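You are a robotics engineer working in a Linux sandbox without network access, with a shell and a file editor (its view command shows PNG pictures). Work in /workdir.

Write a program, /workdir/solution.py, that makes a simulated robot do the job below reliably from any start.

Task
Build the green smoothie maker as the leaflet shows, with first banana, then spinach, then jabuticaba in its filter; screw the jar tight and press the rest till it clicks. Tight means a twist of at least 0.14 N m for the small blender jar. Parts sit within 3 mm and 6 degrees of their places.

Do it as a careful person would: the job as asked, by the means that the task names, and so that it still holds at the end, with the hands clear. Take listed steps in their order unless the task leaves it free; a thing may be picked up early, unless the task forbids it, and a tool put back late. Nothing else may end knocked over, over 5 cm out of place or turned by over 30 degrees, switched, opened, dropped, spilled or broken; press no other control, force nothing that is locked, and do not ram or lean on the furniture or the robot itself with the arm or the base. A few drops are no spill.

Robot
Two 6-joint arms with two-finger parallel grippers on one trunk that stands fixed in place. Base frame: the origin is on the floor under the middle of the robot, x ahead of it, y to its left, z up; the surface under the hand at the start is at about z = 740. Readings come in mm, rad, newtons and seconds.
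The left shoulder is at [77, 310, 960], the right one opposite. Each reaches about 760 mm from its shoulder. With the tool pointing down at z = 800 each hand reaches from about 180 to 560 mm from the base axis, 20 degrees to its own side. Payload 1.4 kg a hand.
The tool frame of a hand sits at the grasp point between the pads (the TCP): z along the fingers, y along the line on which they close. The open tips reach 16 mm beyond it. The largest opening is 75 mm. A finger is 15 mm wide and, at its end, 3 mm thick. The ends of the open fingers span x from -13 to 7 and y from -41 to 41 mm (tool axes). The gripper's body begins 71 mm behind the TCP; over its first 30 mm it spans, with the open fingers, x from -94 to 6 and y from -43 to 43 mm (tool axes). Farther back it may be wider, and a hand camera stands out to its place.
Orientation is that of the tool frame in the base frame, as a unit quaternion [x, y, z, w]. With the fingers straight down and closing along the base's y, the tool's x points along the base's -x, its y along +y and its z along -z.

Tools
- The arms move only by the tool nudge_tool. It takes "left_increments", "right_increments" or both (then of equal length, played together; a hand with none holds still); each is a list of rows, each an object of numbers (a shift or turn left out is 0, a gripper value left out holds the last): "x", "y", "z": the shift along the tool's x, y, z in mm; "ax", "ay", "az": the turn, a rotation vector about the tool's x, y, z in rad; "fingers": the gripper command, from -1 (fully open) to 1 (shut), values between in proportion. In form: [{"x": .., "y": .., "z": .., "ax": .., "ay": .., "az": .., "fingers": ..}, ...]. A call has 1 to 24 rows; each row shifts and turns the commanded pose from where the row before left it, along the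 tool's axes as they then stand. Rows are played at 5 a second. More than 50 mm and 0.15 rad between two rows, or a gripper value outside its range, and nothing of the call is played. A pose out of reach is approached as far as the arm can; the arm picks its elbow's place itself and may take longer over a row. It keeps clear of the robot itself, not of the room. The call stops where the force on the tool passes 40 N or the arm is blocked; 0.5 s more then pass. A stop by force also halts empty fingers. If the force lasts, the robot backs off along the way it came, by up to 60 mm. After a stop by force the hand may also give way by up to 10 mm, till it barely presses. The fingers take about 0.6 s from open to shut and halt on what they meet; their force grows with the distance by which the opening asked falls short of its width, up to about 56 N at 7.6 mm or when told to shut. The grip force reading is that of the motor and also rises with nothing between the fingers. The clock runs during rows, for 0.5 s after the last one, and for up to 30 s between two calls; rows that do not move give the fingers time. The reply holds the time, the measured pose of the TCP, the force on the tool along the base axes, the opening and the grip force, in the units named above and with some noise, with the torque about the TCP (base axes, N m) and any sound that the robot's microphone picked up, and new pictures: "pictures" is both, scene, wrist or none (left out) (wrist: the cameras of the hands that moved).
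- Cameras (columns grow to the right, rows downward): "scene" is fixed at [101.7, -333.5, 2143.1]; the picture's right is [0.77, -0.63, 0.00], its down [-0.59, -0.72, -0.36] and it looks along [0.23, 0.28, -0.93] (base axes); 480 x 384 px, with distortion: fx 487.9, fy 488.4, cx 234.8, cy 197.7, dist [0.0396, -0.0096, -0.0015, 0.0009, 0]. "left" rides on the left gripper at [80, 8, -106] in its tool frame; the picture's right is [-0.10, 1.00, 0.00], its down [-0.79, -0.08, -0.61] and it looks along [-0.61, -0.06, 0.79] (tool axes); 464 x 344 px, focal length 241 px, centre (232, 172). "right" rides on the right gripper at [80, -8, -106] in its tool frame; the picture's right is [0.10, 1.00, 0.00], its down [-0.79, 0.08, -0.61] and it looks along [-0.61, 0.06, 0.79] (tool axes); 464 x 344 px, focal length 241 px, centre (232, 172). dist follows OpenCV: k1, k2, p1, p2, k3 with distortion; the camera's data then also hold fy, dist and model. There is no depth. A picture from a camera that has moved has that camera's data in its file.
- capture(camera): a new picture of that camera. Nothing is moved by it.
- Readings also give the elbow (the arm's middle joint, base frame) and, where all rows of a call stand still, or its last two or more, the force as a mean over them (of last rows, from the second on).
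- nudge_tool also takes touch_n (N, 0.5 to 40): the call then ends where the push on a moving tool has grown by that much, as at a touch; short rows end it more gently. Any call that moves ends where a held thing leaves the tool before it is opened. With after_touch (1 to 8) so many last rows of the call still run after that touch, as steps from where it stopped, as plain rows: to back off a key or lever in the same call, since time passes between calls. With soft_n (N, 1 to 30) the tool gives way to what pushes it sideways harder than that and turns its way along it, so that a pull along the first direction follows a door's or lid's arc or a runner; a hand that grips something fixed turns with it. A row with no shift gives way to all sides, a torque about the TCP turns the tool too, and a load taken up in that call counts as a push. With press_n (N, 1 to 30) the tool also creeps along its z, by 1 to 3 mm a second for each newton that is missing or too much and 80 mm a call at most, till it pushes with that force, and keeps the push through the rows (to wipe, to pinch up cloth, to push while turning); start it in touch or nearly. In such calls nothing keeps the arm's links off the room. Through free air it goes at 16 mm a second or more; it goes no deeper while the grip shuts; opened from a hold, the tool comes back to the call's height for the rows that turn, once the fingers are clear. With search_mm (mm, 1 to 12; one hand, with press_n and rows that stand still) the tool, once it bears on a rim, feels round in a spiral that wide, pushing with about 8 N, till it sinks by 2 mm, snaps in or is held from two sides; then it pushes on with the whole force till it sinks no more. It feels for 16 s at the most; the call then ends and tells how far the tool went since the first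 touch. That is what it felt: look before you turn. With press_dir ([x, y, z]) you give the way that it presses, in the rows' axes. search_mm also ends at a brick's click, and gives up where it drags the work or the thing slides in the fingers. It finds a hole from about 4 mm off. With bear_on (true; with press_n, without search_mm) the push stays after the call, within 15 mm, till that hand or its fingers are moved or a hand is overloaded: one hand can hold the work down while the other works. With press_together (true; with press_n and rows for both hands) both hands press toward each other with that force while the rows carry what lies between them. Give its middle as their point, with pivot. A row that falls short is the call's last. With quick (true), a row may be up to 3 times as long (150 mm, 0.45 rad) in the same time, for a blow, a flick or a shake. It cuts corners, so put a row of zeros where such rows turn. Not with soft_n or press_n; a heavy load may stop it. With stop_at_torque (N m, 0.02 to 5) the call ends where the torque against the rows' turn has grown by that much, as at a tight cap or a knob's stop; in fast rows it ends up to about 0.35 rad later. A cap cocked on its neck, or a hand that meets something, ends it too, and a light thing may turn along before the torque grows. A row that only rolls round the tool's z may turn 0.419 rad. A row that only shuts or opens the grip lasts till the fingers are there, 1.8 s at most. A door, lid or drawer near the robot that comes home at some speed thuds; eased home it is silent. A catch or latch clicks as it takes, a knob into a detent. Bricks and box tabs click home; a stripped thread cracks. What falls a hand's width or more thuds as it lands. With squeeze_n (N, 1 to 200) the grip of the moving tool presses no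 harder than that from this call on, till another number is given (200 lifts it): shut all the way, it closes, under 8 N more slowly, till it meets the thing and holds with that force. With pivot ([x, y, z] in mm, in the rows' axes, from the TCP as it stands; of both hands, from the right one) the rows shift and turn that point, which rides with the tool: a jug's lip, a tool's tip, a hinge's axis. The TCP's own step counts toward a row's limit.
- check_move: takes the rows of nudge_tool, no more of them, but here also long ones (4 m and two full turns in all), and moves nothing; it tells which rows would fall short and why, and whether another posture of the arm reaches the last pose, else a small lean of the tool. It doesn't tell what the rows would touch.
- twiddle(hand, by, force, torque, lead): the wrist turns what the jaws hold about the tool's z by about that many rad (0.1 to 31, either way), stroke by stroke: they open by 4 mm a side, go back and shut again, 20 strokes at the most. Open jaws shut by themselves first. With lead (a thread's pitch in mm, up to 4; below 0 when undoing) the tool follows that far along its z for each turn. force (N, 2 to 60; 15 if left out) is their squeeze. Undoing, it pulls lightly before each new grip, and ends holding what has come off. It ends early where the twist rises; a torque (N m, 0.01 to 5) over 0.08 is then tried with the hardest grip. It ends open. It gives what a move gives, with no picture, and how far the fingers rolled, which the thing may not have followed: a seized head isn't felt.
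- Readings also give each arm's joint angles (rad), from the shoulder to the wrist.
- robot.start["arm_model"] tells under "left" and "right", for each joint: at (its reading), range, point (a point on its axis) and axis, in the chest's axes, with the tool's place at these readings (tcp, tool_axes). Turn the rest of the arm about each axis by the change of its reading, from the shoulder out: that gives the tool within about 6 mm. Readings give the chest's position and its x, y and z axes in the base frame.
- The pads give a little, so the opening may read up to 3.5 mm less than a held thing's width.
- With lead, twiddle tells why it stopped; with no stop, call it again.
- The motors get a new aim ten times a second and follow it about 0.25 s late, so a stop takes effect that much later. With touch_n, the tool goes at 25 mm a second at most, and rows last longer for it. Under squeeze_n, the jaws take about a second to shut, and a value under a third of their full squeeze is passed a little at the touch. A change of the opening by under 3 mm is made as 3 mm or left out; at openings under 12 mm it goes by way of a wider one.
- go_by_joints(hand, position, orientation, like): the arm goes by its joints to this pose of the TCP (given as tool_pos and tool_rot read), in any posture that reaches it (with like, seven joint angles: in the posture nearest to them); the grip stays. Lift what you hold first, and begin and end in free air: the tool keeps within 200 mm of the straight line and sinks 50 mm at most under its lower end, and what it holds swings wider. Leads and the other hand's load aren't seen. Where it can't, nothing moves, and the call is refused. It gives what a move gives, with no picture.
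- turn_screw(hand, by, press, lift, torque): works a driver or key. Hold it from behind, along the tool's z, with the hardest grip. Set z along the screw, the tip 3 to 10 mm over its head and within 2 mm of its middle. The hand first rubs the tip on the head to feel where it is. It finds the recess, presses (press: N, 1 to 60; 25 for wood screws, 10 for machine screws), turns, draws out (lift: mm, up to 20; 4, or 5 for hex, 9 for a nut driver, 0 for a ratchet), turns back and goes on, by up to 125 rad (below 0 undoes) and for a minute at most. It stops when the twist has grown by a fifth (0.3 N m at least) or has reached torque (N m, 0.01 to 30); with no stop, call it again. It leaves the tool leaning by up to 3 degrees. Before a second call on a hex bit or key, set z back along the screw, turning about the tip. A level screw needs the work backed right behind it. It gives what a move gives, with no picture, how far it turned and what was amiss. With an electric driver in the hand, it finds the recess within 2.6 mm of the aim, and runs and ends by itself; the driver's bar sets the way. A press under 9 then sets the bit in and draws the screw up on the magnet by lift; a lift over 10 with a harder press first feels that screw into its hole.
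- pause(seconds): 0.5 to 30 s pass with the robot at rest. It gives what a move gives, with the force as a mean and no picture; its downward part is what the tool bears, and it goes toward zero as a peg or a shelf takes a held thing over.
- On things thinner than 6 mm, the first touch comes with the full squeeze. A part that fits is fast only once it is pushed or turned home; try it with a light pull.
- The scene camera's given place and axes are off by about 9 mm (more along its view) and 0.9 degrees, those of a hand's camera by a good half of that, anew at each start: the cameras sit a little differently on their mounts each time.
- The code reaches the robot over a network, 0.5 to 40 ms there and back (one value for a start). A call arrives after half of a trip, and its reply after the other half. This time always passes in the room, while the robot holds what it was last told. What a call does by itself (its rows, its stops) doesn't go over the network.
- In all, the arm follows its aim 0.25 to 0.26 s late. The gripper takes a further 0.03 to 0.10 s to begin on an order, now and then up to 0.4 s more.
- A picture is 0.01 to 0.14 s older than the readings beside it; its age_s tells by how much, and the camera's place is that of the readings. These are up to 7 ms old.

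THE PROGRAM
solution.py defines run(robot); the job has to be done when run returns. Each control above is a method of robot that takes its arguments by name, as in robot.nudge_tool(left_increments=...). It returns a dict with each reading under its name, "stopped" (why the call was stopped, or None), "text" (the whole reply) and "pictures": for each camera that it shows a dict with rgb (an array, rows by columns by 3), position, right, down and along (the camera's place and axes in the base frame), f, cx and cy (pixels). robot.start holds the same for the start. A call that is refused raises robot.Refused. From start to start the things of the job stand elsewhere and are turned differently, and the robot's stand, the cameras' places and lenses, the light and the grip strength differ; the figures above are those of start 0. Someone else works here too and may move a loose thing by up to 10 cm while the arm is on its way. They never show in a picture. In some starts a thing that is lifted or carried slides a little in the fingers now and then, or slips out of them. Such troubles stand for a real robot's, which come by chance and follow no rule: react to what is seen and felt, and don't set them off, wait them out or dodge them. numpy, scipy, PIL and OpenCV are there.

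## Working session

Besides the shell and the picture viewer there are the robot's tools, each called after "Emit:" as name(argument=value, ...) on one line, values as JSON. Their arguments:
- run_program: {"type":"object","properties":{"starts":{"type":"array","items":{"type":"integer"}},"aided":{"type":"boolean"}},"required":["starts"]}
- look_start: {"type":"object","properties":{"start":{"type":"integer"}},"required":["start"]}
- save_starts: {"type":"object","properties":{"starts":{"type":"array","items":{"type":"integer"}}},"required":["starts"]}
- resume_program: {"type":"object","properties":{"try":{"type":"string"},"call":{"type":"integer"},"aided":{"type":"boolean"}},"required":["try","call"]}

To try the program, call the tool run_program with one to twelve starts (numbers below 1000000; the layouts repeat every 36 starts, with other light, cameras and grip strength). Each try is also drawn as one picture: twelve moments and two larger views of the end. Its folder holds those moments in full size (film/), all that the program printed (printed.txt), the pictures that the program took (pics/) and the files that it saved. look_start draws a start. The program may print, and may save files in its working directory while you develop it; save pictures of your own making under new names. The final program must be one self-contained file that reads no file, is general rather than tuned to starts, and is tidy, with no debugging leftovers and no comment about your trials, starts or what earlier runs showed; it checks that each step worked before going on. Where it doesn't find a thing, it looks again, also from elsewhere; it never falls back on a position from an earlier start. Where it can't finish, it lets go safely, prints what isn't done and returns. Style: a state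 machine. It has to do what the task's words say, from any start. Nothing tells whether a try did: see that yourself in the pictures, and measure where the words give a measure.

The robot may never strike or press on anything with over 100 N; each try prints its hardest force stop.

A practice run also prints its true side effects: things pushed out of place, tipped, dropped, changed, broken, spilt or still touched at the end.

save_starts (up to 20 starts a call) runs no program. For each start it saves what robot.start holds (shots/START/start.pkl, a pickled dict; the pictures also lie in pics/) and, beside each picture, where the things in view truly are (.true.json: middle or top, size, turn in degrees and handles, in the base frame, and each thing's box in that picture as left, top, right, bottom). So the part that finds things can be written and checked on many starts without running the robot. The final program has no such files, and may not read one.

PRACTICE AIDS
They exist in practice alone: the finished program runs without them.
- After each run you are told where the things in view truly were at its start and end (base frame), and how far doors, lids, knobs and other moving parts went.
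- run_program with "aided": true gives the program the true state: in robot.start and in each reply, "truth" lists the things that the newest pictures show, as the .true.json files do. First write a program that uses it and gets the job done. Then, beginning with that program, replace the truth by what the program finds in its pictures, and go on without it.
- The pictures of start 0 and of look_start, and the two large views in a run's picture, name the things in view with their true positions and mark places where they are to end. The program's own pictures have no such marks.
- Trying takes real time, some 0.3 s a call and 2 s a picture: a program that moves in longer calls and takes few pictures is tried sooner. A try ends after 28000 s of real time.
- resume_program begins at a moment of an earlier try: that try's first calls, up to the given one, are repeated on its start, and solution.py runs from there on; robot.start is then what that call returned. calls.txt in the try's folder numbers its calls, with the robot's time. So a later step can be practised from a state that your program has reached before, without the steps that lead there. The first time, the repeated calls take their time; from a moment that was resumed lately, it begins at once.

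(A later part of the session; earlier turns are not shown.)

```bash
cd /workdir && ls && wc -l src/*.py && tail -20 runs/053_start18/log.txt && cat x_pinch.py
```

```text
V.pkl
V2.pkl
W.pkl
W2.pkl
__pycache__
ba.py
ba2.py
build.sh
cal.pkl
cams.pkl
cams2.pkl
cmd.pkl
core.py
crop.py
dbg.py
dev0.py
dev1.py
devlib.py
ed.py
errs.sh
finger.pkl
judge.py
lib0.py
mk.py
mock.py
mont.py
o1.txt
o2.txt
old
pics
plot.py
rep.sh
replay.py
runs
saved.py
shares.py
shots
show.py
show2.py
show3.py
show4.py
solution.py
src
start0
stop.py
t1.py
t2.py
t3.py
t4.py
t_at.py
t_ban.py
t_ban2.py
t_body.py
t_body2.py
t_calls.py
t_cmd.py
t_cmd2.py
t_cmd3.py
t_coll.py
t_dir.py
t_el.py
t_false.py
t_fit.py
t_fit2.py
t_flex.py
t_fric.py
t_fruit.py
t_go.py
t_goes.py
t_hold.py
t_pinch.py
t_pinch2.py
t_pop.py
t_rel.py
t_rel2.py
t_rows.py
t_scr.sh
t_seq.py
t_surv.py
t_trim.py
u1.py
u10.py
u11.py
u12.py
u13.py
u14.py
u15.py
u16.py
u17.py
u2.py
u20.py
u21.py
u22.py
u23.py
u24.py
u25.py
u26.py
u27.py
u28.py
u3.py
u30.py
u4.py
u5.py
u6.py
u7.py
u8.py
u9.py
up.py
v
v.png
v1.png
x1.py
x2.py
x3.py
x4.py
x_a.py
x_cap.py
x_fric.py
x_fruit.py
x_lid.py
x_pinch.py
x_pop.py
x_trim.py
  140 src/a_geometry.py
   99 src/b_shapes.py
  180 src/c_vision.py
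  361 src/d_belief.py
  282 src/e_arm.py
  744 src/f_job.py
 1806 total
  ~~~~~~~~~~~^^^^^^^^^^^^^^^^^^^^^^^^^^^^^^^^^^^^^^^^^^^^^^^^^^^^^^^^
 File "solution.py", line 1871, in <lambda>
  f=getattr(cls,name); setattr(cls,name,lambda *a,**k: g(f,*a,**k))
                             ~^^^^^^^^^^
TypeError: instrument.<locals>._() takes from 4 to 5 positional arguments but 6 were given

END t534 calls 367 looks 1 real 7 cpu 1
 final base [552.  58.5 832. ] tilt 0 yaw -97.0 @ 367
 final impeller [0. -1.5 22. ] tilt 0 yaw -128.0 @ 367
 final gasket [-1.  0.5 26. ] tilt 0 yaw -111.0 @ 367
 final filter [-79. -425.5 -84.5] tilt 0 yaw -89.0 @ 367
 final banana [-208. -258.5 -84. ] tilt 0 yaw -89.0 @ 367
 final spinach [-206. -343.5 -82.5] tilt 0 yaw -89.0 @ 367
 final jabuticaba [-204. -428.5 -82.4] tilt 0 yaw -89.0 @ 367
 final collar [0. -0.5 6. ] tilt 0 yaw -123.0 @ 367
 final jar [0. -0.5 36. ] tilt 0 yaw -87.0 @ 367
 final cap [16. -423.5 -84. ] tilt 0 yaw -89.0 @ 367
 final pad [0. 0.5 0. ] tilt 0 yaw -123.0 @ 363
 final clutch [0. -0.5 0.5] tilt 0 yaw -103.0 @ 363
 final lid [27. 205.5 -84.5] tilt 0 yaw -89.0 @ 363
def experiment(job):
    job.observer,job.worker=job.arms; arm=job.worker; job.observe(); job.pitch=58; S=0.12
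    rim=job.on_axis(job.part.local[2,3]+150); yaw=arm.toward(rim)+.25-S
    def at(): return turn(-yaw*UP)@(carry(arm.pose,CORNER)-rim)
    k=0
    for rep in range(2):
      for bias,steps in ((0,()),(3,()),(-3,()),(5,()),(0,(14,9)),(3,(14,9))):
        pose=job.astride(S,-18,job.pitch); arm.travel(arm.leaned(pose,carry(pose,CORNER),.62),pace=25,opening=24)
        goal=job.astride(S,11,job.pitch); across=unit(goal[:3,1]*(1,1,0)); goal=shifted(goal,bias*across)
        arm.go(shifted(job.astride(S,0,job.pitch),bias*across),shifted(goal,2*UP),pace=5)
        arm.settle_at(goal,1.3,1.0); a=at(); arm.nudge(STILL); b=at(); s=''
        for w in steps: arm.set_fingers(w); s+=' %s'%at()
        arm.set_fingers(0,squeeze_n=200); print('PINCH bias',bias,'settled',a,'rest',b-a,s,'shut',at()-b,'w',arm.opening)
        if k<4: job.observer.look()
        k+=1; arm.set_fingers(24); job.clear_away()
```

```bash
cd /workdir && cat src/f_job.py
```

```text
# ---------------------------------------------------------------- the job

@dataclass(frozen=True)
class Step:
    """How a part is gripped and set in."""
    name: str
    low: float              # height of the fingertips over its foot
    width: float            # of what they pinch
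    squeeze: float          # N
    mouth: float            # height of its foot over the base's deck where it is lined up,
    down: float             # where it is let go,
    seat: float             # and where it comes to rest
    wall: float = 0.0       # radius of the wall that is pinched, unless it is gripped across
    flare: float = 0.0      # rad by which that wall widens upward
    weight: float = 0.0     # N, where it bends the arm
    touch: float = 0.0      # N with which it is set down, unless it is let fall
    sound: str = ""         # that tells that it is fast; the jar's thread takes it with a jerk that may pop the collar
    bare: tuple = ()        # the parts whose catches can be pressed from above once it is in

    @property
    def clicks(self):
        return self.sound == "snap"


STEPS = (
    Step("clutch", 6, 23.5, 40, 16, 2, 0.4, touch=3, sound="snap", bare=("clutch",)),
    Step("pad", 1.5, 30.1, 14, 19, 19, 0, wall=34.2, bare=("clutch",)),
    Step("collar", 27, 8.5, 50, 20, 7, 6, wall=45, touch=3, sound="snap", bare=("collar", "clutch")),
    Step("impeller", 13.5, 12.7, 50, 54, 22, 22, touch=3),
    Step("gasket", -1, 7.8, 12, 52, 52, 26, wall=35.8),
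    Step("jar", 134, 4.0, 200, 54, 39, 35.5, wall=47.4, flare=0.093, weight=3, sound="pop"),
    Step("filter", 129, 40.5, 30, 42, 30, 26),
    Step("banana", 27, 26.9, 3.5, 171, 152, 44),
    Step("spinach", 10, 27.6, 3.5, 168, 168, 83.5),
    Step("jabuticaba", 9, 25.5, 3.5, 168, 168, 112.5),
    Step("lid", 15, 46.7, 50, 187, 172.5, 172, touch=3, sound="snap", bare=("lid",)),
    Step("cap", 17, 40.2, 50, 205, 187.5, 187, touch=3, sound="snap", bare=("lid", "cap")),
)
# Where to press a part for its catch to close: height over the deck, the fingers' opening, and how far ahead.
FACES = {"clutch": (17.4, 10, 0), "collar": (22, 42, 6), "lid": (185, 66, 0), "cap": (215, 20, 0)}
FRUIT = ("banana", "spinach", "jabuticaba")
BALLS = FRUIT[1:]
LANDMARKS = ("base", "collar", "pad", "jar", "filter", "lid")
SEARCH_ORDER = ("pad", "gasket", "clutch", *FRUIT[::-1], "base", "collar", "lid", "filter", "jar", "cap", "impeller")

# Rounds of poses (x, y, z, yaw, pitch) from which the left camera sees the table; the right one mirrors them.
LOOKOUTS = (((330, 300, 1005, 0, 0), (430, 300, 980, 0, 8), (440, 120, 990, -0.4, 20), (320, 300, 935, 0, 45)),
            ((380, 400, 990, -0.5, 20), (380, 200, 990, 0.5, 20), (260, 200, 1000, -0.4, 0), (500, 300, 980, 0, 25)))

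MOST_TRIES = 8          # for each part
CLICK_FORCES = (12, 17, 22, 26)     # N
RIM_RADIUS = 49.4       # of the jar
PINCH_DEPTH = 12.0      # of the fingertips below that rim
THREAD_PITCH = 4.0
THREAD_TURN = 6.32      # rad till the jar is tight
STROKE = 1.05           # rad that the wrist turns the jar in one go
SWINGS = (-0.45, 0.35)  # rad by which a hand at the base may point beside its straight way there
STALL = 0.5             # N m, as read; well over the twist that makes the jar tight
HOLD_FORCE = 9.0        # N
HANDLE_ROOM = (-2.85, 1.2)  # the bearings between which the jar's handle keeps clear of a hand on the collar


class State(Enum):
    SURVEY = auto()     # find all parts
    LOCATE = auto()     # make sure of the next one
    SEEK = auto()       # find it anew
    GRASP = auto()
    CARRY = auto()
    INSERT = auto()
    RELEASE = auto()
    CHECK = auto()
    TAMP = auto()       # press it with the fingertips till it clicks
    LEVEL = auto()      # tap a rubber ring that hangs askew
    REGRIP = auto()     # take up any other part that does
    SCREW = auto()
    TIGHTEN = auto()
    REFASTEN = auto()   # close a catch that has popped open
    ADVANCE = auto()
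    RECOVER = auto()
    PUT_BACK = auto()
    GIVE_UP = auto()
    FINISH = auto()
    END = auto()


class Job:
    """The state machine. Each state has a method of its name, which returns the next state.

    One arm, the worker, handles the part while the other one, the observer, watches from the side.
    """

    def __init__(self, robot):
        self.robot = robot
        self.arms = [Arm(robot, side, slice(i * LIMB_ERRORS, (i + 1) * LIMB_ERRORS)) for i, side in enumerate(SIDES)]
        self.belief = Belief(self.arms)
        for arm in self.arms:
            arm.belief = self.belief
        self.worker, self.observer = self.arms
        self.parts = self.belief.parts
        self.base = self.parts["base"]
        self.state, self.todo, self.tries = State.SURVEY, list(STEPS), 0
        self.yaw, self.pitch, self.aside, self.swing = 0.0, 0.0, 0.0, 0.0   # of the present grip
        self.yaws_tried = []
        self.origin = None                                  # where the part was taken from, and at what yaw
        self.sank, self.tamped = False, False
        self.left_open = 0                                  # catches of earlier parts
        self.knob = 0.0                                     # its bearing on the base
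        self.felt = np.zeros(3)                             # how far beside its seen place the fingers feel the jar
        self.screwed = 0.0                                  # rad

    def run(self):
        while self.state is not State.END:
            try:
                self.state = getattr(self, self.state.name.lower())()
            except (Trouble, self.robot.Refused) as trouble:
                following = self.again(State.RECOVER, trouble)
                self.state = {State.GIVE_UP: State.FINISH, State.FINISH: State.END}.get(self.state, following)
        undone = [step.name for step in self.todo] + ["a catch that has popped open"] * (self.left_open > 0)
        print(f"Not done: {', '.join(undone)}." if undone else "The smoothie maker is built.")

    def again(self, state, why):
        """Another try from this state, unless there have been too many."""
        print(f"{self.state.name.lower()}: {why}")
        self.tries += 1
        return state if self.tries <= MOST_TRIES else State.GIVE_UP

    @property
    def step(self):
        return self.todo[0]

    @property
    def part(self):
        return self.parts[self.step.name]

    @property
    def top(self):
        """The height over the deck of what is built so far."""
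        return max(part.foot[2] + part.shape.height for part in self.parts.values()
                   if self.base in (part, part.carrier)) - self.base.foot[2]

    @property
    def caught(self):
        return self.step.sound in self.belief.sounds

    @property
    def open_catches(self):
        """How many catches, up to that of the present part, have yet to click or have popped open again."""
        sounds = self.belief.sounds
        return max(self.left_open + self.step.clicks + sounds.count("pop") - sounds.count("snap"), 0)

    def on_axis(self, height):
        return carry(self.base.pose, height * UP)

    def off_seat(self, height):
        """How far the part lies from having its foot at this height over the deck."""
        pivot = self.part.shape.pivot
        return carry(self.part.pose, pivot * UP) - self.on_axis(height + pivot)

    def seat(self, height, deviations):
        self.belief.put(self.part, pose_of(turn(self.part.yaw * UP), height * UP), deviations, self.base)

    def gripping(self):
        return 0.4 * self.step.width < self.worker.opening < self.step.width + 6

    # ------------------------------------------------------------ seeing

    def sight_loose(self, view, but=()):
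        """The parts on the table that are seen where they should be, and those that are missed there."""
        shown = [part for part in map(self.parts.get, SEARCH_ORDER) if part.found and not part.carrier
                 and part not in but and self.belief.shown_share(view, part) > 0.45]
        seen = [part for part in shown if self.belief.sight(view, part)]
        return seen, [part for part in shown if part not in seen]

    def sight_landmarks(self, view, names=LANDMARKS[:2]):
        return any([self.belief.sight(view, part, 0 if part.carrier else 3) for part in map(self.parts.get, names)
                    if self.base in (part, part.carrier) and part is not self.part])

    def watch(self, leeway=3):
        """Both cameras look at the assembly. Tells whether the part was seen, or is held too deep in the jar for that."""
        part, in_place = self.part, False
        seen = deep = part.held and self.off_seat(self.top - 45)[2] < 0
        for arm in (self.observer, self.worker):
            view = arm.look()
            in_place |= self.sight_landmarks(view)
            self.sight_landmarks(view, LANDMARKS[2:])
            seen |= self.belief.sight(view, part, 0 if deep or seen and part.pale and not part.held else leeway)
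        if not in_place:
            raise Trouble("the base is not seen where it was")
        return seen

    def lookouts(self):
        return [[(arm, pose_of(leaning(sign * yaw, pitch), (x, sign * y, z)))
                 for arm, sign in zip(self.arms, (1, -1)) for x, y, z, yaw, pitch in poses] for poses in LOOKOUTS]

    def look_for(self, parts, rounds, height_doubt):
        """Looks from round after round of poses till all these parts are found. Tells whether they were."""
        views = []
        for posts in rounds:
            for arm, pose in posts:
                if parts and pose is not None and arm.reaches(pose, 0.62) and self.part.carrier is not arm:
                    arm.travel(pose, opening=OPEN)
                    views.append(arm.look())
                    self.sight_loose(views[-1], but=parts)
                    parts = [part for part in parts if part.pale or not self.belief.search(views[-1:], part, height_doubt)]
            parts = [part for part in parts if not self.belief.search(views, part, height_doubt)]
        return not parts

    def find_anew(self, arm, part, height_doubt):
        """Looks for the part about its last place, and then all over the table."""
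        near = [(arm, arm.vantage(part.foot + part.shape.height / 2 * UP, 330, slant, swing))
                for slant, swing in ((48, 0), (55, 0.5), (55, -0.5), (35, 0))] if part.found else []
        if not self.look_for([part], [near, *self.lookouts()], height_doubt):
            raise Trouble(f"the {part.name} is not to be found")

    def observe(self, elsewhere=False):
        """Brings the observer to its post, and makes sure of the base."""
        arm, height = self.observer, (self.step.mouth + self.part.shape.height) / 2
        distance, swing = (400, 0.45) if self.step.name == "jar" else (340 + 0.6 * self.step.wall, 0.25)
        for _ in range(3):
            pose = arm.vantage(self.on_axis(height), distance, 62 - 8 * elsewhere, swing - 0.5 * elsewhere, below=12)
            if pose is None:
                raise Trouble(f"the {arm.side} arm has no place to watch the base from")
            if np.linalg.norm(pose[:3, 3] - arm.pose[:3, 3]) > 25:
                arm.travel(pose, opening=OPEN)
            view = arm.look()
            if self.sight_landmarks(view):
                return
            if not self.belief.search([view], self.base, 1.0):
                self.find_anew(arm, self.base, 1.0)
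        raise Trouble("the base is not seen from the side")

    def look_twice(self):
        """A view of the assembly from each arm."""
        views = [arm.look() for arm in self.arms]
        for view in views:
            self.sight_landmarks(view)
        return views

    # ------------------------------------------------------------ picking up

    def survey(self):
        rounds = self.lookouts()
        for arm in self.arms:
            arm.go(next(pose for posted, pose in rounds[0] if posted is arm), opening=OPEN)
            pictures = [Picture(self.robot.start["pictures"][arm.side]), arm.look().picture]
            arm.mount = fit_mount(pictures, arm.mount, OPEN)
        self.look_for([self.parts[name] for name in SEARCH_ORDER if not self.parts[name].found], rounds, 0.7)
        if not self.base.found:
            raise Trouble("the base is not to be found")
        return State.LOCATE

    def locate(self):
        part = self.part
        if not part.found:
            return self.again(State.SEEK, f"the {part.name} has not been seen yet")
        self.worker, self.observer = self.arms if part.foot[1] > 0 else self.arms[::-1]
        self.observe()
        if part.name == "jar":
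            self.knob = self.belief.find_bearing(self.look_twice(), self.base, KNOB)
        middle, swing = part.foot + part.shape.height / 2 * UP, (0, 0, 0.4, -0.4)[self.tries % 4]
        pose = self.worker.vantage(middle, 235 + 0.6 * part.shape.height, 45, swing)
        if pose is None:
            raise Trouble(f"the {part.name} is out of reach")
        self.worker.travel(pose, opening=self.step.width + 20)
        view = self.worker.look()
        seen, missed = self.sight_loose(view)
        for other in missed:
            if not other.pale and other not in (part, self.base):
                self.belief.search([view], other, 4.0)
        if part not in seen:
            return self.again(State.SEEK, f"the {part.name} is not where it was")
        if part.name == "jar":
            part.yaw = self.belief.find_bearing([view], part, HANDLE)
        return State.GRASP

    def seek(self):
        self.find_anew(self.worker, self.part, 5.0)
        return State.LOCATE

    def grip(self, point, yaw, pitch, aside):
        """The tool's pose on the part, with the fingertips as low as this point on its axis."""
        return fingertips_at(point, yaw, pitch, aside, 5.5 if self.step.flare else 0, self.step.flare)

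    def over(self, gap):
        """The present grip, so far above the part."""
        point = carry(self.part.pose, self.step.low * UP) + gap * UP
        return self.worker.leaned(self.grip(point, self.yaw, self.pitch, self.aside), point, 0.62)

    def handle_turn(self):
        """By how much the jar has to be turned for its handle to end a quarter turn from the knob, as in the leaflet."""
        return wrapped(self.knob + np.pi / 2 + THREAD_TURN - self.part.yaw)

    def plan_grip(self):
        """Chooses a grip that is free here and leans far enough to reach the part's place on the base."""
        arm, step, part, grips = self.worker, self.step, self.part, []
        point, is_jar = part.foot + step.low * UP, step.name == "jar"
        inner = step.wall if arm.side == "right" else -step.wall
        for aside in {inner, -inner}:
            here, there = (arm.toward(foot, aside) for foot in (part.foot, self.base.foot))
            extra = is_jar * wrapped(self.handle_turn() + here - there)
            swing = np.clip(extra / 2, *SWINGS)
            needed = 2 + next((pitch for pitch in range(22, 70, 2) if step.name in BALLS or all(
< truncated lines 305-405 >
...:
            self.watch_held()
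            if np.linalg.norm(change_between(arm.pose, self.held_at(mouth))[3:5]) > 0.04:
                self.slide(mouth + 4, pace=4)
            elif np.linalg.norm((self.off_seat(mouth) - beside) * (1, 1, 0.5)) < 1.25:
                break
            arm.settle(carry(part.pose, part.shape.pivot * UP), self.on_axis(mouth + part.shape.pivot) + beside)

    def press_home(self, arm):
        """Presses harder and harder, till a catch is heard to close."""
        snaps = self.belief.sounds.count("snap")
        for newtons in CLICK_FORCES:
            if self.open_catches and self.belief.sounds.count("snap") == snaps:
                arm.press(newtons)

    def insert(self):
        arm, step = self.worker, self.step
        for beside in (0, 0, *(2.5 * heading(2.5 * k) for k in range(5))):
            self.line_up(beside)
            if step.down < step.mouth:
                self.slide(step.down, pace=2, as_it_stands=True)
                if step.touch:
                    arm.push(step.touch)
                self.watch()
            self.sank = self.caught or self.off_seat(step.down)[2] < 4
            if self.sank:
                if step.clicks and not step.wall:
                    self.press_home(arm)
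                return State.RELEASE
            if step.touch:
                arm.push(0)
            self.slide(step.mouth + 4, pace=3)
        raise Trouble(f"the {step.name} does not go in")

    def clear_away(self):
        if self.worker.effort.any():
            self.worker.push(0)
        self.worker.rise(self.on_axis(self.top + 20)[2])

    def release(self):
        arm, step = self.worker, self.step
        if arm.effort[2] < 0:
            arm.push(0)
        self.seat(step.seat, spread(1.5, 2, 2))
        arm.set_fingers(max(arm.opening, step.width) + (7 if self.part.shape.rubber else 15))
        self.clear_away()
        self.tamped = False
        return State.CHECK

    # ------------------------------------------------------------ making sure that a part is home

    def seen_about(self, height):
        """Whether the part is seen about this height over the deck, from the observer's post or from another."""
        for elsewhere in (False, True):
            if elsewhere:
                self.observe(elsewhere)
            for deviations in (spread(1, 1.5, 1), spread(3, 5, 6)):
                self.seat(height, deviations)
                if self.watch():
                    return True
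        self.seat(self.step.seat, spread(1))
        return False

    def fruit_fell(self):
        """Whether the filter's mesh has darkened where the fruit is to lie."""
        before, view = self.observer.picture, self.observer.look()
        points = self.on_axis(self.step.seat + 0.6 * self.part.shape.height) + np.array(list(product((-4, 0, 4), repeat=3)))
        return view.picture.darkening(before, carry(inverse(view.camera), points)) > 0.05

    def check(self):
        part, step = self.part, self.step
        if step.name in FRUIT:
            seen = self.fruit_fell()
            askew = not seen and self.seen_about(step.down + 8)
        else:
            seen = self.seen_about(step.seat)
            askew = np.linalg.norm(self.off_seat(step.seat)) > 4.5 + 0.04 * part.shape.pivot or tilt_of(part.pose) > 6
        if not self.caught:
            if not (seen or askew or self.sank and step.touch) and self.look_for([part], self.lookouts()[:1], 5.0):
                return self.again(State.LOCATE, f"the {part.name} has fallen to the table")
            if step.clicks and not self.tamped:
                return State.TAMP
            if step.clicks:
                return self.again(State.REGRIP if askew or self.tries % 3 == 2 else State.TAMP, f"the {part.name} has not clicked")
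            if askew:
                return self.again(State.LEVEL if part.shape.rubber else State.REGRIP, f"the {part.name} sits askew")
        self.seat(step.seat, spread(0.5, 1, 0.5))
        if step.name == "jar":
            return State.SCREW
        return State.REFASTEN if self.open_catches and self.belief.sounds else State.ADVANCE

    def reach_down(self, spot, opening, ahead=0):
        """Brings the fingertips down onto a spot, which is given in the base's frame."""
        arm = self.worker

        def over(gap):
            point = carry(self.base.pose, spot) + gap * UP
            return arm.leaned(fingertips_at(point, arm.toward(point), self.pitch, ahead=ahead), point, 0.62)

        arm.travel(over(self.top - spot[2] + 15), pace=15, opening=opening)
        self.watch()
        arm.go(over(8), pace=8)
        arm.settle_at(over(5), slack=1.0)
        arm.go(shifted(arm.pose, -6 * UP), pace=3)

    def press_face(self, name):
        height, opening, ahead = FACES[name]
        self.reach_down(height * UP, opening, ahead)
        self.worker.push(3)
        self.press_home(self.worker)
        self.clear_away()

    def tamp(self):
        self.press_face(self.step.name)
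        self.sank, self.tamped = False, True
        return State.CHECK

    @property
    def collar_is_free(self):
        jar = self.parts["jar"]
        return jar.carrier is not self.base or HANDLE_ROOM[0] - 0.1 < wrapped(jar.yaw) < HANDLE_ROOM[1]

    def over_collar(self, back, gap):
        """The left hand's pose beside the jar's neck, so far back from and above the collar's rim."""
        return fingertips_at(self.on_axis(47 + gap), self.arms[0].toward(self.base.foot) - 0.2, 68, ahead=-26 - back)

    def touch_collar(self):
        arm = self.arms[0]
        arm.travel(self.over_collar(90, 40), opening=OPEN)
        for back, gap, pace in ((25, 12, 15), (0, 7, 6), (0, 0, 3)):
            self.sight_landmarks(arm.look())
            arm.go(self.over_collar(back, gap), pace=pace)
        arm.push(3)

    def leave_collar(self):
        self.arms[0].push(0)
        self.arms[0].go(self.over_collar(10, 10), self.over_collar(90, 40), pace=12)

    def refasten(self):
        """A catch closes only under a press on its own part, so each part that may have popped gets one."""
        for _ in range(2):
            if self.open_catches and self.parts["impeller"].carrier is self.base and self.collar_is_free:
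                self.touch_collar()
                self.press_home(self.arms[0])
                self.leave_collar()
                self.observe()
            for name in self.step.bare:
                if self.open_catches:
                    self.press_face(name)
        return State.ADVANCE

    def level(self):
        part = self.part
        ring = carry(part.local, self.step.wall * np.array([heading(k / 10) for k in range(63)]) + part.shape.height * UP)
        spot = ring[(ring[:, 2] + 0.3 * np.linalg.norm(ring[:, :2], axis=1)).argmax()]
        self.reach_down(spot, 3)
        self.worker.push(4, toward=self.on_axis(spot[2] - 80))
        self.clear_away()
        return State.CHECK

    def regrip(self):
        arm = self.worker
        self.observe()
        self.yaw = self.yaw_at_base
        arm.travel(self.over(self.top + 15 - self.off_seat(0)[2] - self.step.low), pace=15, opening=self.step.width + 15)
        self.watch()
        arm.go(self.over(3), pace=6)
        self.take()
        self.slide(self.hover, pace=5)
        return State.CARRY

    def advance(self):
        self.left_open, self.tries, self.screwed, self.yaws_tried = self.open_catches, 0, 0.0, []
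        self.belief.sounds.clear()
        self.todo.pop(0)
        return State.LOCATE if self.todo else State.FINISH

    # ------------------------------------------------------------ screwing the jar on

    def astride(self, swing, depth, pitch):
        """The worker's pose with the jar's wall between its fingers, which reach so deep below the rim."""
        point, flare = self.on_axis(self.part.local[2, 3] + self.part.shape.height - depth) + self.felt, self.step.flare
        return fingertips_at(point, self.worker.toward(point) + 0.25 - swing, pitch,
                             flare * max(depth, 0) - RIM_RADIUS, 0.55 * max(depth, 0), flare)

    def over_rim(self):
        arm = self.worker
        self.pitch = next((pitch for pitch in range(56, 76, 2) if all(
            arm.reaches(self.astride(swing, -6, pitch), 0.7) for swing in (0, STROKE))), 76)
        pose = self.astride(0, -18, self.pitch)
        arm.travel(arm.leaned(pose, carry(pose, CORNER), 0.62), pace=25, opening=24)

    def pinch_rim(self):
        """Shuts the fingers gently, for a sideways tug pops the collar. Where they pull the hand is where the rim is."""
        arm = self.worker
        self.over_rim()
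        goal = self.astride(0, PINCH_DEPTH, self.pitch)
        across = unit(goal[:3, 1] * (1, 1, 0))
        arm.go(self.astride(0, 0, self.pitch), goal, pace=5)
        arm.come_to_rest()
        for _ in range(5):
            miss = carry(goal, TIP) - carry(arm.pose, TIP)
            if abs(miss @ across) > 0.9 or abs(miss[2]) > 2:
                arm.swing_wrist(carry(arm.pose, TIP), miss, np.array([across, UP]))
        for newtons in (7, self.step.squeeze):
            arm.set_fingers(0, squeeze_n=newtons)
        if not self.gripping():
            raise Trouble("the fingers missed the jar's rim")
        self.felt += across * np.clip(0.7 * (carry(arm.pose, TIP) - carry(goal, TIP)) @ across, -2, 2)

    def stroke(self, angle):
        """Turns the jar clockwise by its rim, pushing it toward its seat. Tells whether it stalled.

        Near the thread's end it goes bit by bit. The joints' friction shows as twist, but never twice running.
        """
        self.pinch_rim()
        arm, jar, seat = self.worker, self.part, self.on_axis(6) + self.felt
        arm.push(7, seat)
        start, twists, stalled = arm.pose, [0.0], False
        poses = [turned_about(seat, -turned * UP) @ start for turned in np.linspace(0, angle, int(angle / 0.08) + 2)[1:]]
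        if self.screwed + angle < THREAD_TURN - 0.7:
            arm.push(7, seat, poses, pace=18)
        else:
            while poses and not stalled:
                arm.push(7, seat, [poses.pop(0)])
                twists.append(arm.twist_about(seat))
                stalled = min(twists[-2:]) > STALL or twists[-1] > 2 * STALL
        turned = -change_between(start, arm.pose)[5]
        jar.yaw, self.screwed = jar.yaw - turned, self.screwed + turned
        self.seat(self.step.seat - THREAD_PITCH * min(self.screwed / (2 * np.pi), 1), spread(0.7, 1, 0.5))
        arm.push(0)
        arm.set_fingers(24)
        self.clear_away()
        return stalled

    def screw(self):
        """Runs the jar down its thread, and leaves the handle where it has room to go on beside a hand on the collar."""
        self.observer, self.worker = self.arms
        self.observe()
        if self.screwed:
            self.part.yaw = self.belief.find_bearing(self.look_twice(), self.part, HANDLE, self.part.yaw, 1.2)
        angle = max(THREAD_TURN - 1.1 - self.screwed, 0)
        if not HANDLE_ROOM[0] + 1.0 < wrapped(self.part.yaw - angle) < HANDLE_ROOM[1] - 0.2:
            angle += (self.part.yaw - angle - HANDLE_ROOM[1] + 0.4) % (2 * np.pi)
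        count = int(np.ceil(angle / STROKE))
        for _ in range(count):
            if self.stroke(angle / count):
                break
        return State.TIGHTEN

    def tighten(self):
        """The jar is tight when it stalls right after a fresh grip, or turns a loose collar along under the other hand."""
        holder, holding, tight = self.observer, self.collar_is_free, False
        self.over_rim()
        if holding:
            self.touch_collar()
            self.press_home(holder)
        for _ in range(4):
            before, room = self.screwed, wrapped(self.part.yaw) - HANDLE_ROOM[0] if holding else STROKE
            if tight or room < 0.2:
                break
            if holding:
                holder.push(HOLD_FORCE)
            tight = self.stroke(min(STROKE, room)) and THREAD_TURN - 0.4 < self.screwed < before + 0.4
            tight |= holding and self.open_catches > 0 and self.screwed > THREAD_TURN + 0.5
            if holding:
                self.press_home(holder)
        if holding:
            self.leave_collar()
        if not tight:
            return self.again(State.SCREW, "the jar is not tight yet")
        self.seat(30.5, spread(0.5, 1, 0.5))
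        return State.ADVANCE

    # ------------------------------------------------------------ when something goes wrong

    def over_base(self):
        return np.linalg.norm(self.off_seat(0)[:2]) < 15

    def recover(self):
        if not self.base.found:
            return State.SURVEY
        part = self.part
        if part.held and self.gripping() and not self.caught:
            self.worker.push(-self.step.weight)
            if self.over_base():
                self.slide(self.hover, pace=6)
            return State.PUT_BACK if self.tries % 3 == 0 else State.CARRY
        if part.held and self.over_base():
            return State.RELEASE
        if part.held:
            self.belief.put(part, pose_of(position=(*part.foot[:2], part.shape.rests_at)), spread(30, 5))
        self.let_go()
        if part.carrier is self.base:
            self.observe()
            return State.SCREW if self.screwed else State.CHECK
        return State.LOCATE

    def put_back(self):
        arm, (foot, yaw) = self.worker, self.origin
        arm.travel(self.holding(foot + 30 * UP, yaw), pace=25)
        arm.go(self.holding(foot, yaw), pace=4)
        arm.push(0)
        self.belief.put(self.part, pose_of(position=foot), spread(3, 1, 0.3))
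        self.let_go()
        return State.LOCATE

    def let_go(self):
        """Takes both hands off whatever they touch."""
        for arm in (self.worker, self.observer):
            if arm.effort.any():
                arm.push(0)
            if arm.opening < self.step.width + 10:
                arm.set_fingers(self.step.width + 15)
            if arm.clearance(arm.pose) < 10:
                tip = carry(arm.pose, CORNER)
                if not self.base.found or np.linalg.norm((tip - self.base.foot)[:2]) > 70:
                    arm.rise(tip[2] + 45)
                elif tip[2] > self.on_axis(self.top - 80)[2]:
                    arm.rise(self.on_axis(self.top + 20)[2])
                else:
                    arm.go(*(shifted(arm.pose, up * UP - back * heading(arm.toward(tip))) for back, up in ((10, 10), (90, 40))), pace=10)

    def give_up(self):
        if self.part.held and self.gripping() and not self.caught:
            if self.over_base():
                self.slide(self.hover, pace=6)
            self.put_back()
        else:
            self.let_go()
        return State.FINISH

    def finish(self):
        for arm in (self.worker, self.observer):
            arm.travel(next(pose for posted, pose in self.lookouts()[0] if posted is arm))
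        return State.END


def run(robot):
    Job(robot).run()
```

```bash
cd /workdir && sed -n 300,408p src/f_job.py
```

```text
        for aside in {inner, -inner}:
            here, there = (arm.toward(foot, aside) for foot in (part.foot, self.base.foot))
            extra = is_jar * wrapped(self.handle_turn() + here - there)
            swing = np.clip(extra / 2, *SWINGS)
            needed = 2 + next((pitch for pitch in range(22, 70, 2) if step.name in BALLS or all(
                arm.reaches(self.grip(self.on_axis(z + step.low), there + swing, pitch, aside))
                for z in (step.down, step.mouth))), 70)
            for less, turned in product(range(0, 21, 2), (0, 0.25, -0.25, 0.5, -0.5, 0.8, -0.8)):
                yaw = here + np.clip(swing - extra, -0.9, 0.9) + turned
                pose = self.grip(point, yaw, needed - less, aside)
                by_handle = is_jar and np.cos(part.yaw - yaw - np.sign(aside) * np.pi / 2) > 0.6
                if not by_handle and arm.reaches(pose) and arm.reaches(shifted(pose, 45 * UP)):
                    free = min(arm.clearance(pose, but=part), 10)
                    failed = sum(abs(yaw - tried) < 0.15 for tried in self.yaws_tried)
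                    merit = free - less - 3 * abs(turned) - 4 * (aside != inner) - 2 * failed
                    grips += [(merit, yaw, needed - less, aside, swing)] * int(free > 0)
        if not grips:
            raise Trouble(f"there is no free grip on the {step.name}")
        self.yaw, self.pitch, self.aside, self.swing = max(grips)[1:]
        self.yaws_tried.append(self.yaw)

    def take(self):
        """Shuts the fingers on the part, from just above it. They centre it between them."""
        arm, part, step = self.worker, self.part, self.step
        goal = self.over(0)
        arm.settle_at(goal, slack=1.0)
        miss = carry(inverse(arm.pose), goal[:3, 3]) * (1, 0, 1)
        arm.set_fingers(0, squeeze_n=step.squeeze)
        if not self.gripping():
            raise Trouble(f"the fingers closed to {arm.opening:.0f} mm on the {step.name}")
        upright = pose_of(turn(part.yaw * UP), carry(part.pose, step.low * UP) - step.low * UP)
        deviations = np.r_[1.5, 2 if part.shape.rubber else 0.7, 1.5, np.radians([0.7 if step.flare else 2, 3, 2])]
        self.belief.put(part, shifted(inverse(goal) @ upright, miss), deviations, arm)
        self.sank = False
        if step.weight:
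            arm.push(-step.weight)

    def grasp(self):
        arm, part = self.worker, self.part
        self.plan_grip()
        clear = part.shape.height - self.step.low + 10
        arm.travel(self.over(clear + 20), pace=25)
        seen = self.belief.sight(arm.look(), part)
        arm.go(self.over(clear), pace=10)
        if not (self.belief.sight(arm.look(), part) or seen):
            return self.again(State.SEEK, f"the {part.name} is not where it was")
        arm.go(self.over(3), pace=6)
        self.belief.sight(arm.look(), part)
        self.origin = part.foot, self.yaw
        self.take()
        arm.rise(part.foot[2] + self.step.low + 35)
        self.belief.sight(arm.look(), part)
        return State.CARRY

    # ------------------------------------------------------------ setting in

    def holding(self, foot, yaw, elbow=0.75):
        """The tool pose that holds the part upright with its foot at this point, or as nearly as the arm reaches."""
        part = self.part
        axes = turn(yaw * UP) @ part.axes.T
        return self.worker.leaned(pose_of(axes, foot - axes @ part.local[:3, 3]), foot + part.shape.pivot * UP, elbow)

    @property
    def yaw_at_base(self):
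        return self.worker.toward(self.base.foot, self.aside) + self.swing

    def held_at(self, height):
        elbow = 0.75 if height > self.step.mouth + 12 or self.step.name in BALLS else 0.62
        return self.holding(self.on_axis(height), self.yaw_at_base, elbow)

    @property
    def hover(self):
        return max(self.top + 25, self.step.mouth + 15)

    def slide(self, height, pace, as_it_stands=False):
        """Moves the held part along the base's axis, or from just where it is along a line beside that."""
        start = self.off_seat(0)[2]
        kept = inverse(self.held_at(start)) @ self.worker.pose if as_it_stands else np.eye(4)
        heights = np.linspace(start, height, int(abs(height - start) / 25) + 2)[1:]
        self.worker.go(*(self.held_at(z) @ kept for z in heights), pace=pace)

    def watch_held(self):
        if not self.gripping():
            raise Trouble(f"the {self.step.name} has left the fingers")
        if not self.watch() and not self.watch(leeway=8):
            raise Trouble(f"the {self.step.name} is not seen in the fingers")

    def carry(self):
        part = self.part
        self.observe()
        self.worker.travel(self.held_at(self.hover), pace=25)
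        self.watch_held()
        if part.name == "jar":
            part.yaw = self.belief.find_bearing([self.observer.look()], part, HANDLE, part.yaw, 0.25)
            self.swing = np.clip(self.swing + self.handle_turn(), *SWINGS)
            self.slide(self.hover, pace=10)
            self.watch_held()
        while self.off_seat(self.step.mouth)[2] > 90:
            self.slide(self.off_seat(70)[2], pace=8)
            self.watch_held()
        self.slide(self.step.mouth + 4, pace=6)
        return State.INSERT

    def line_up(self, beside):
        arm, part, mouth = self.worker, self.part, self.step.mouth
        for _ in range(4):
            self.watch_held()
            if np.linalg.norm(change_between(arm.pose, self.held_at(mouth))[3:5]) > 0.04:
                self.slide(mouth + 4, pace=4)
```

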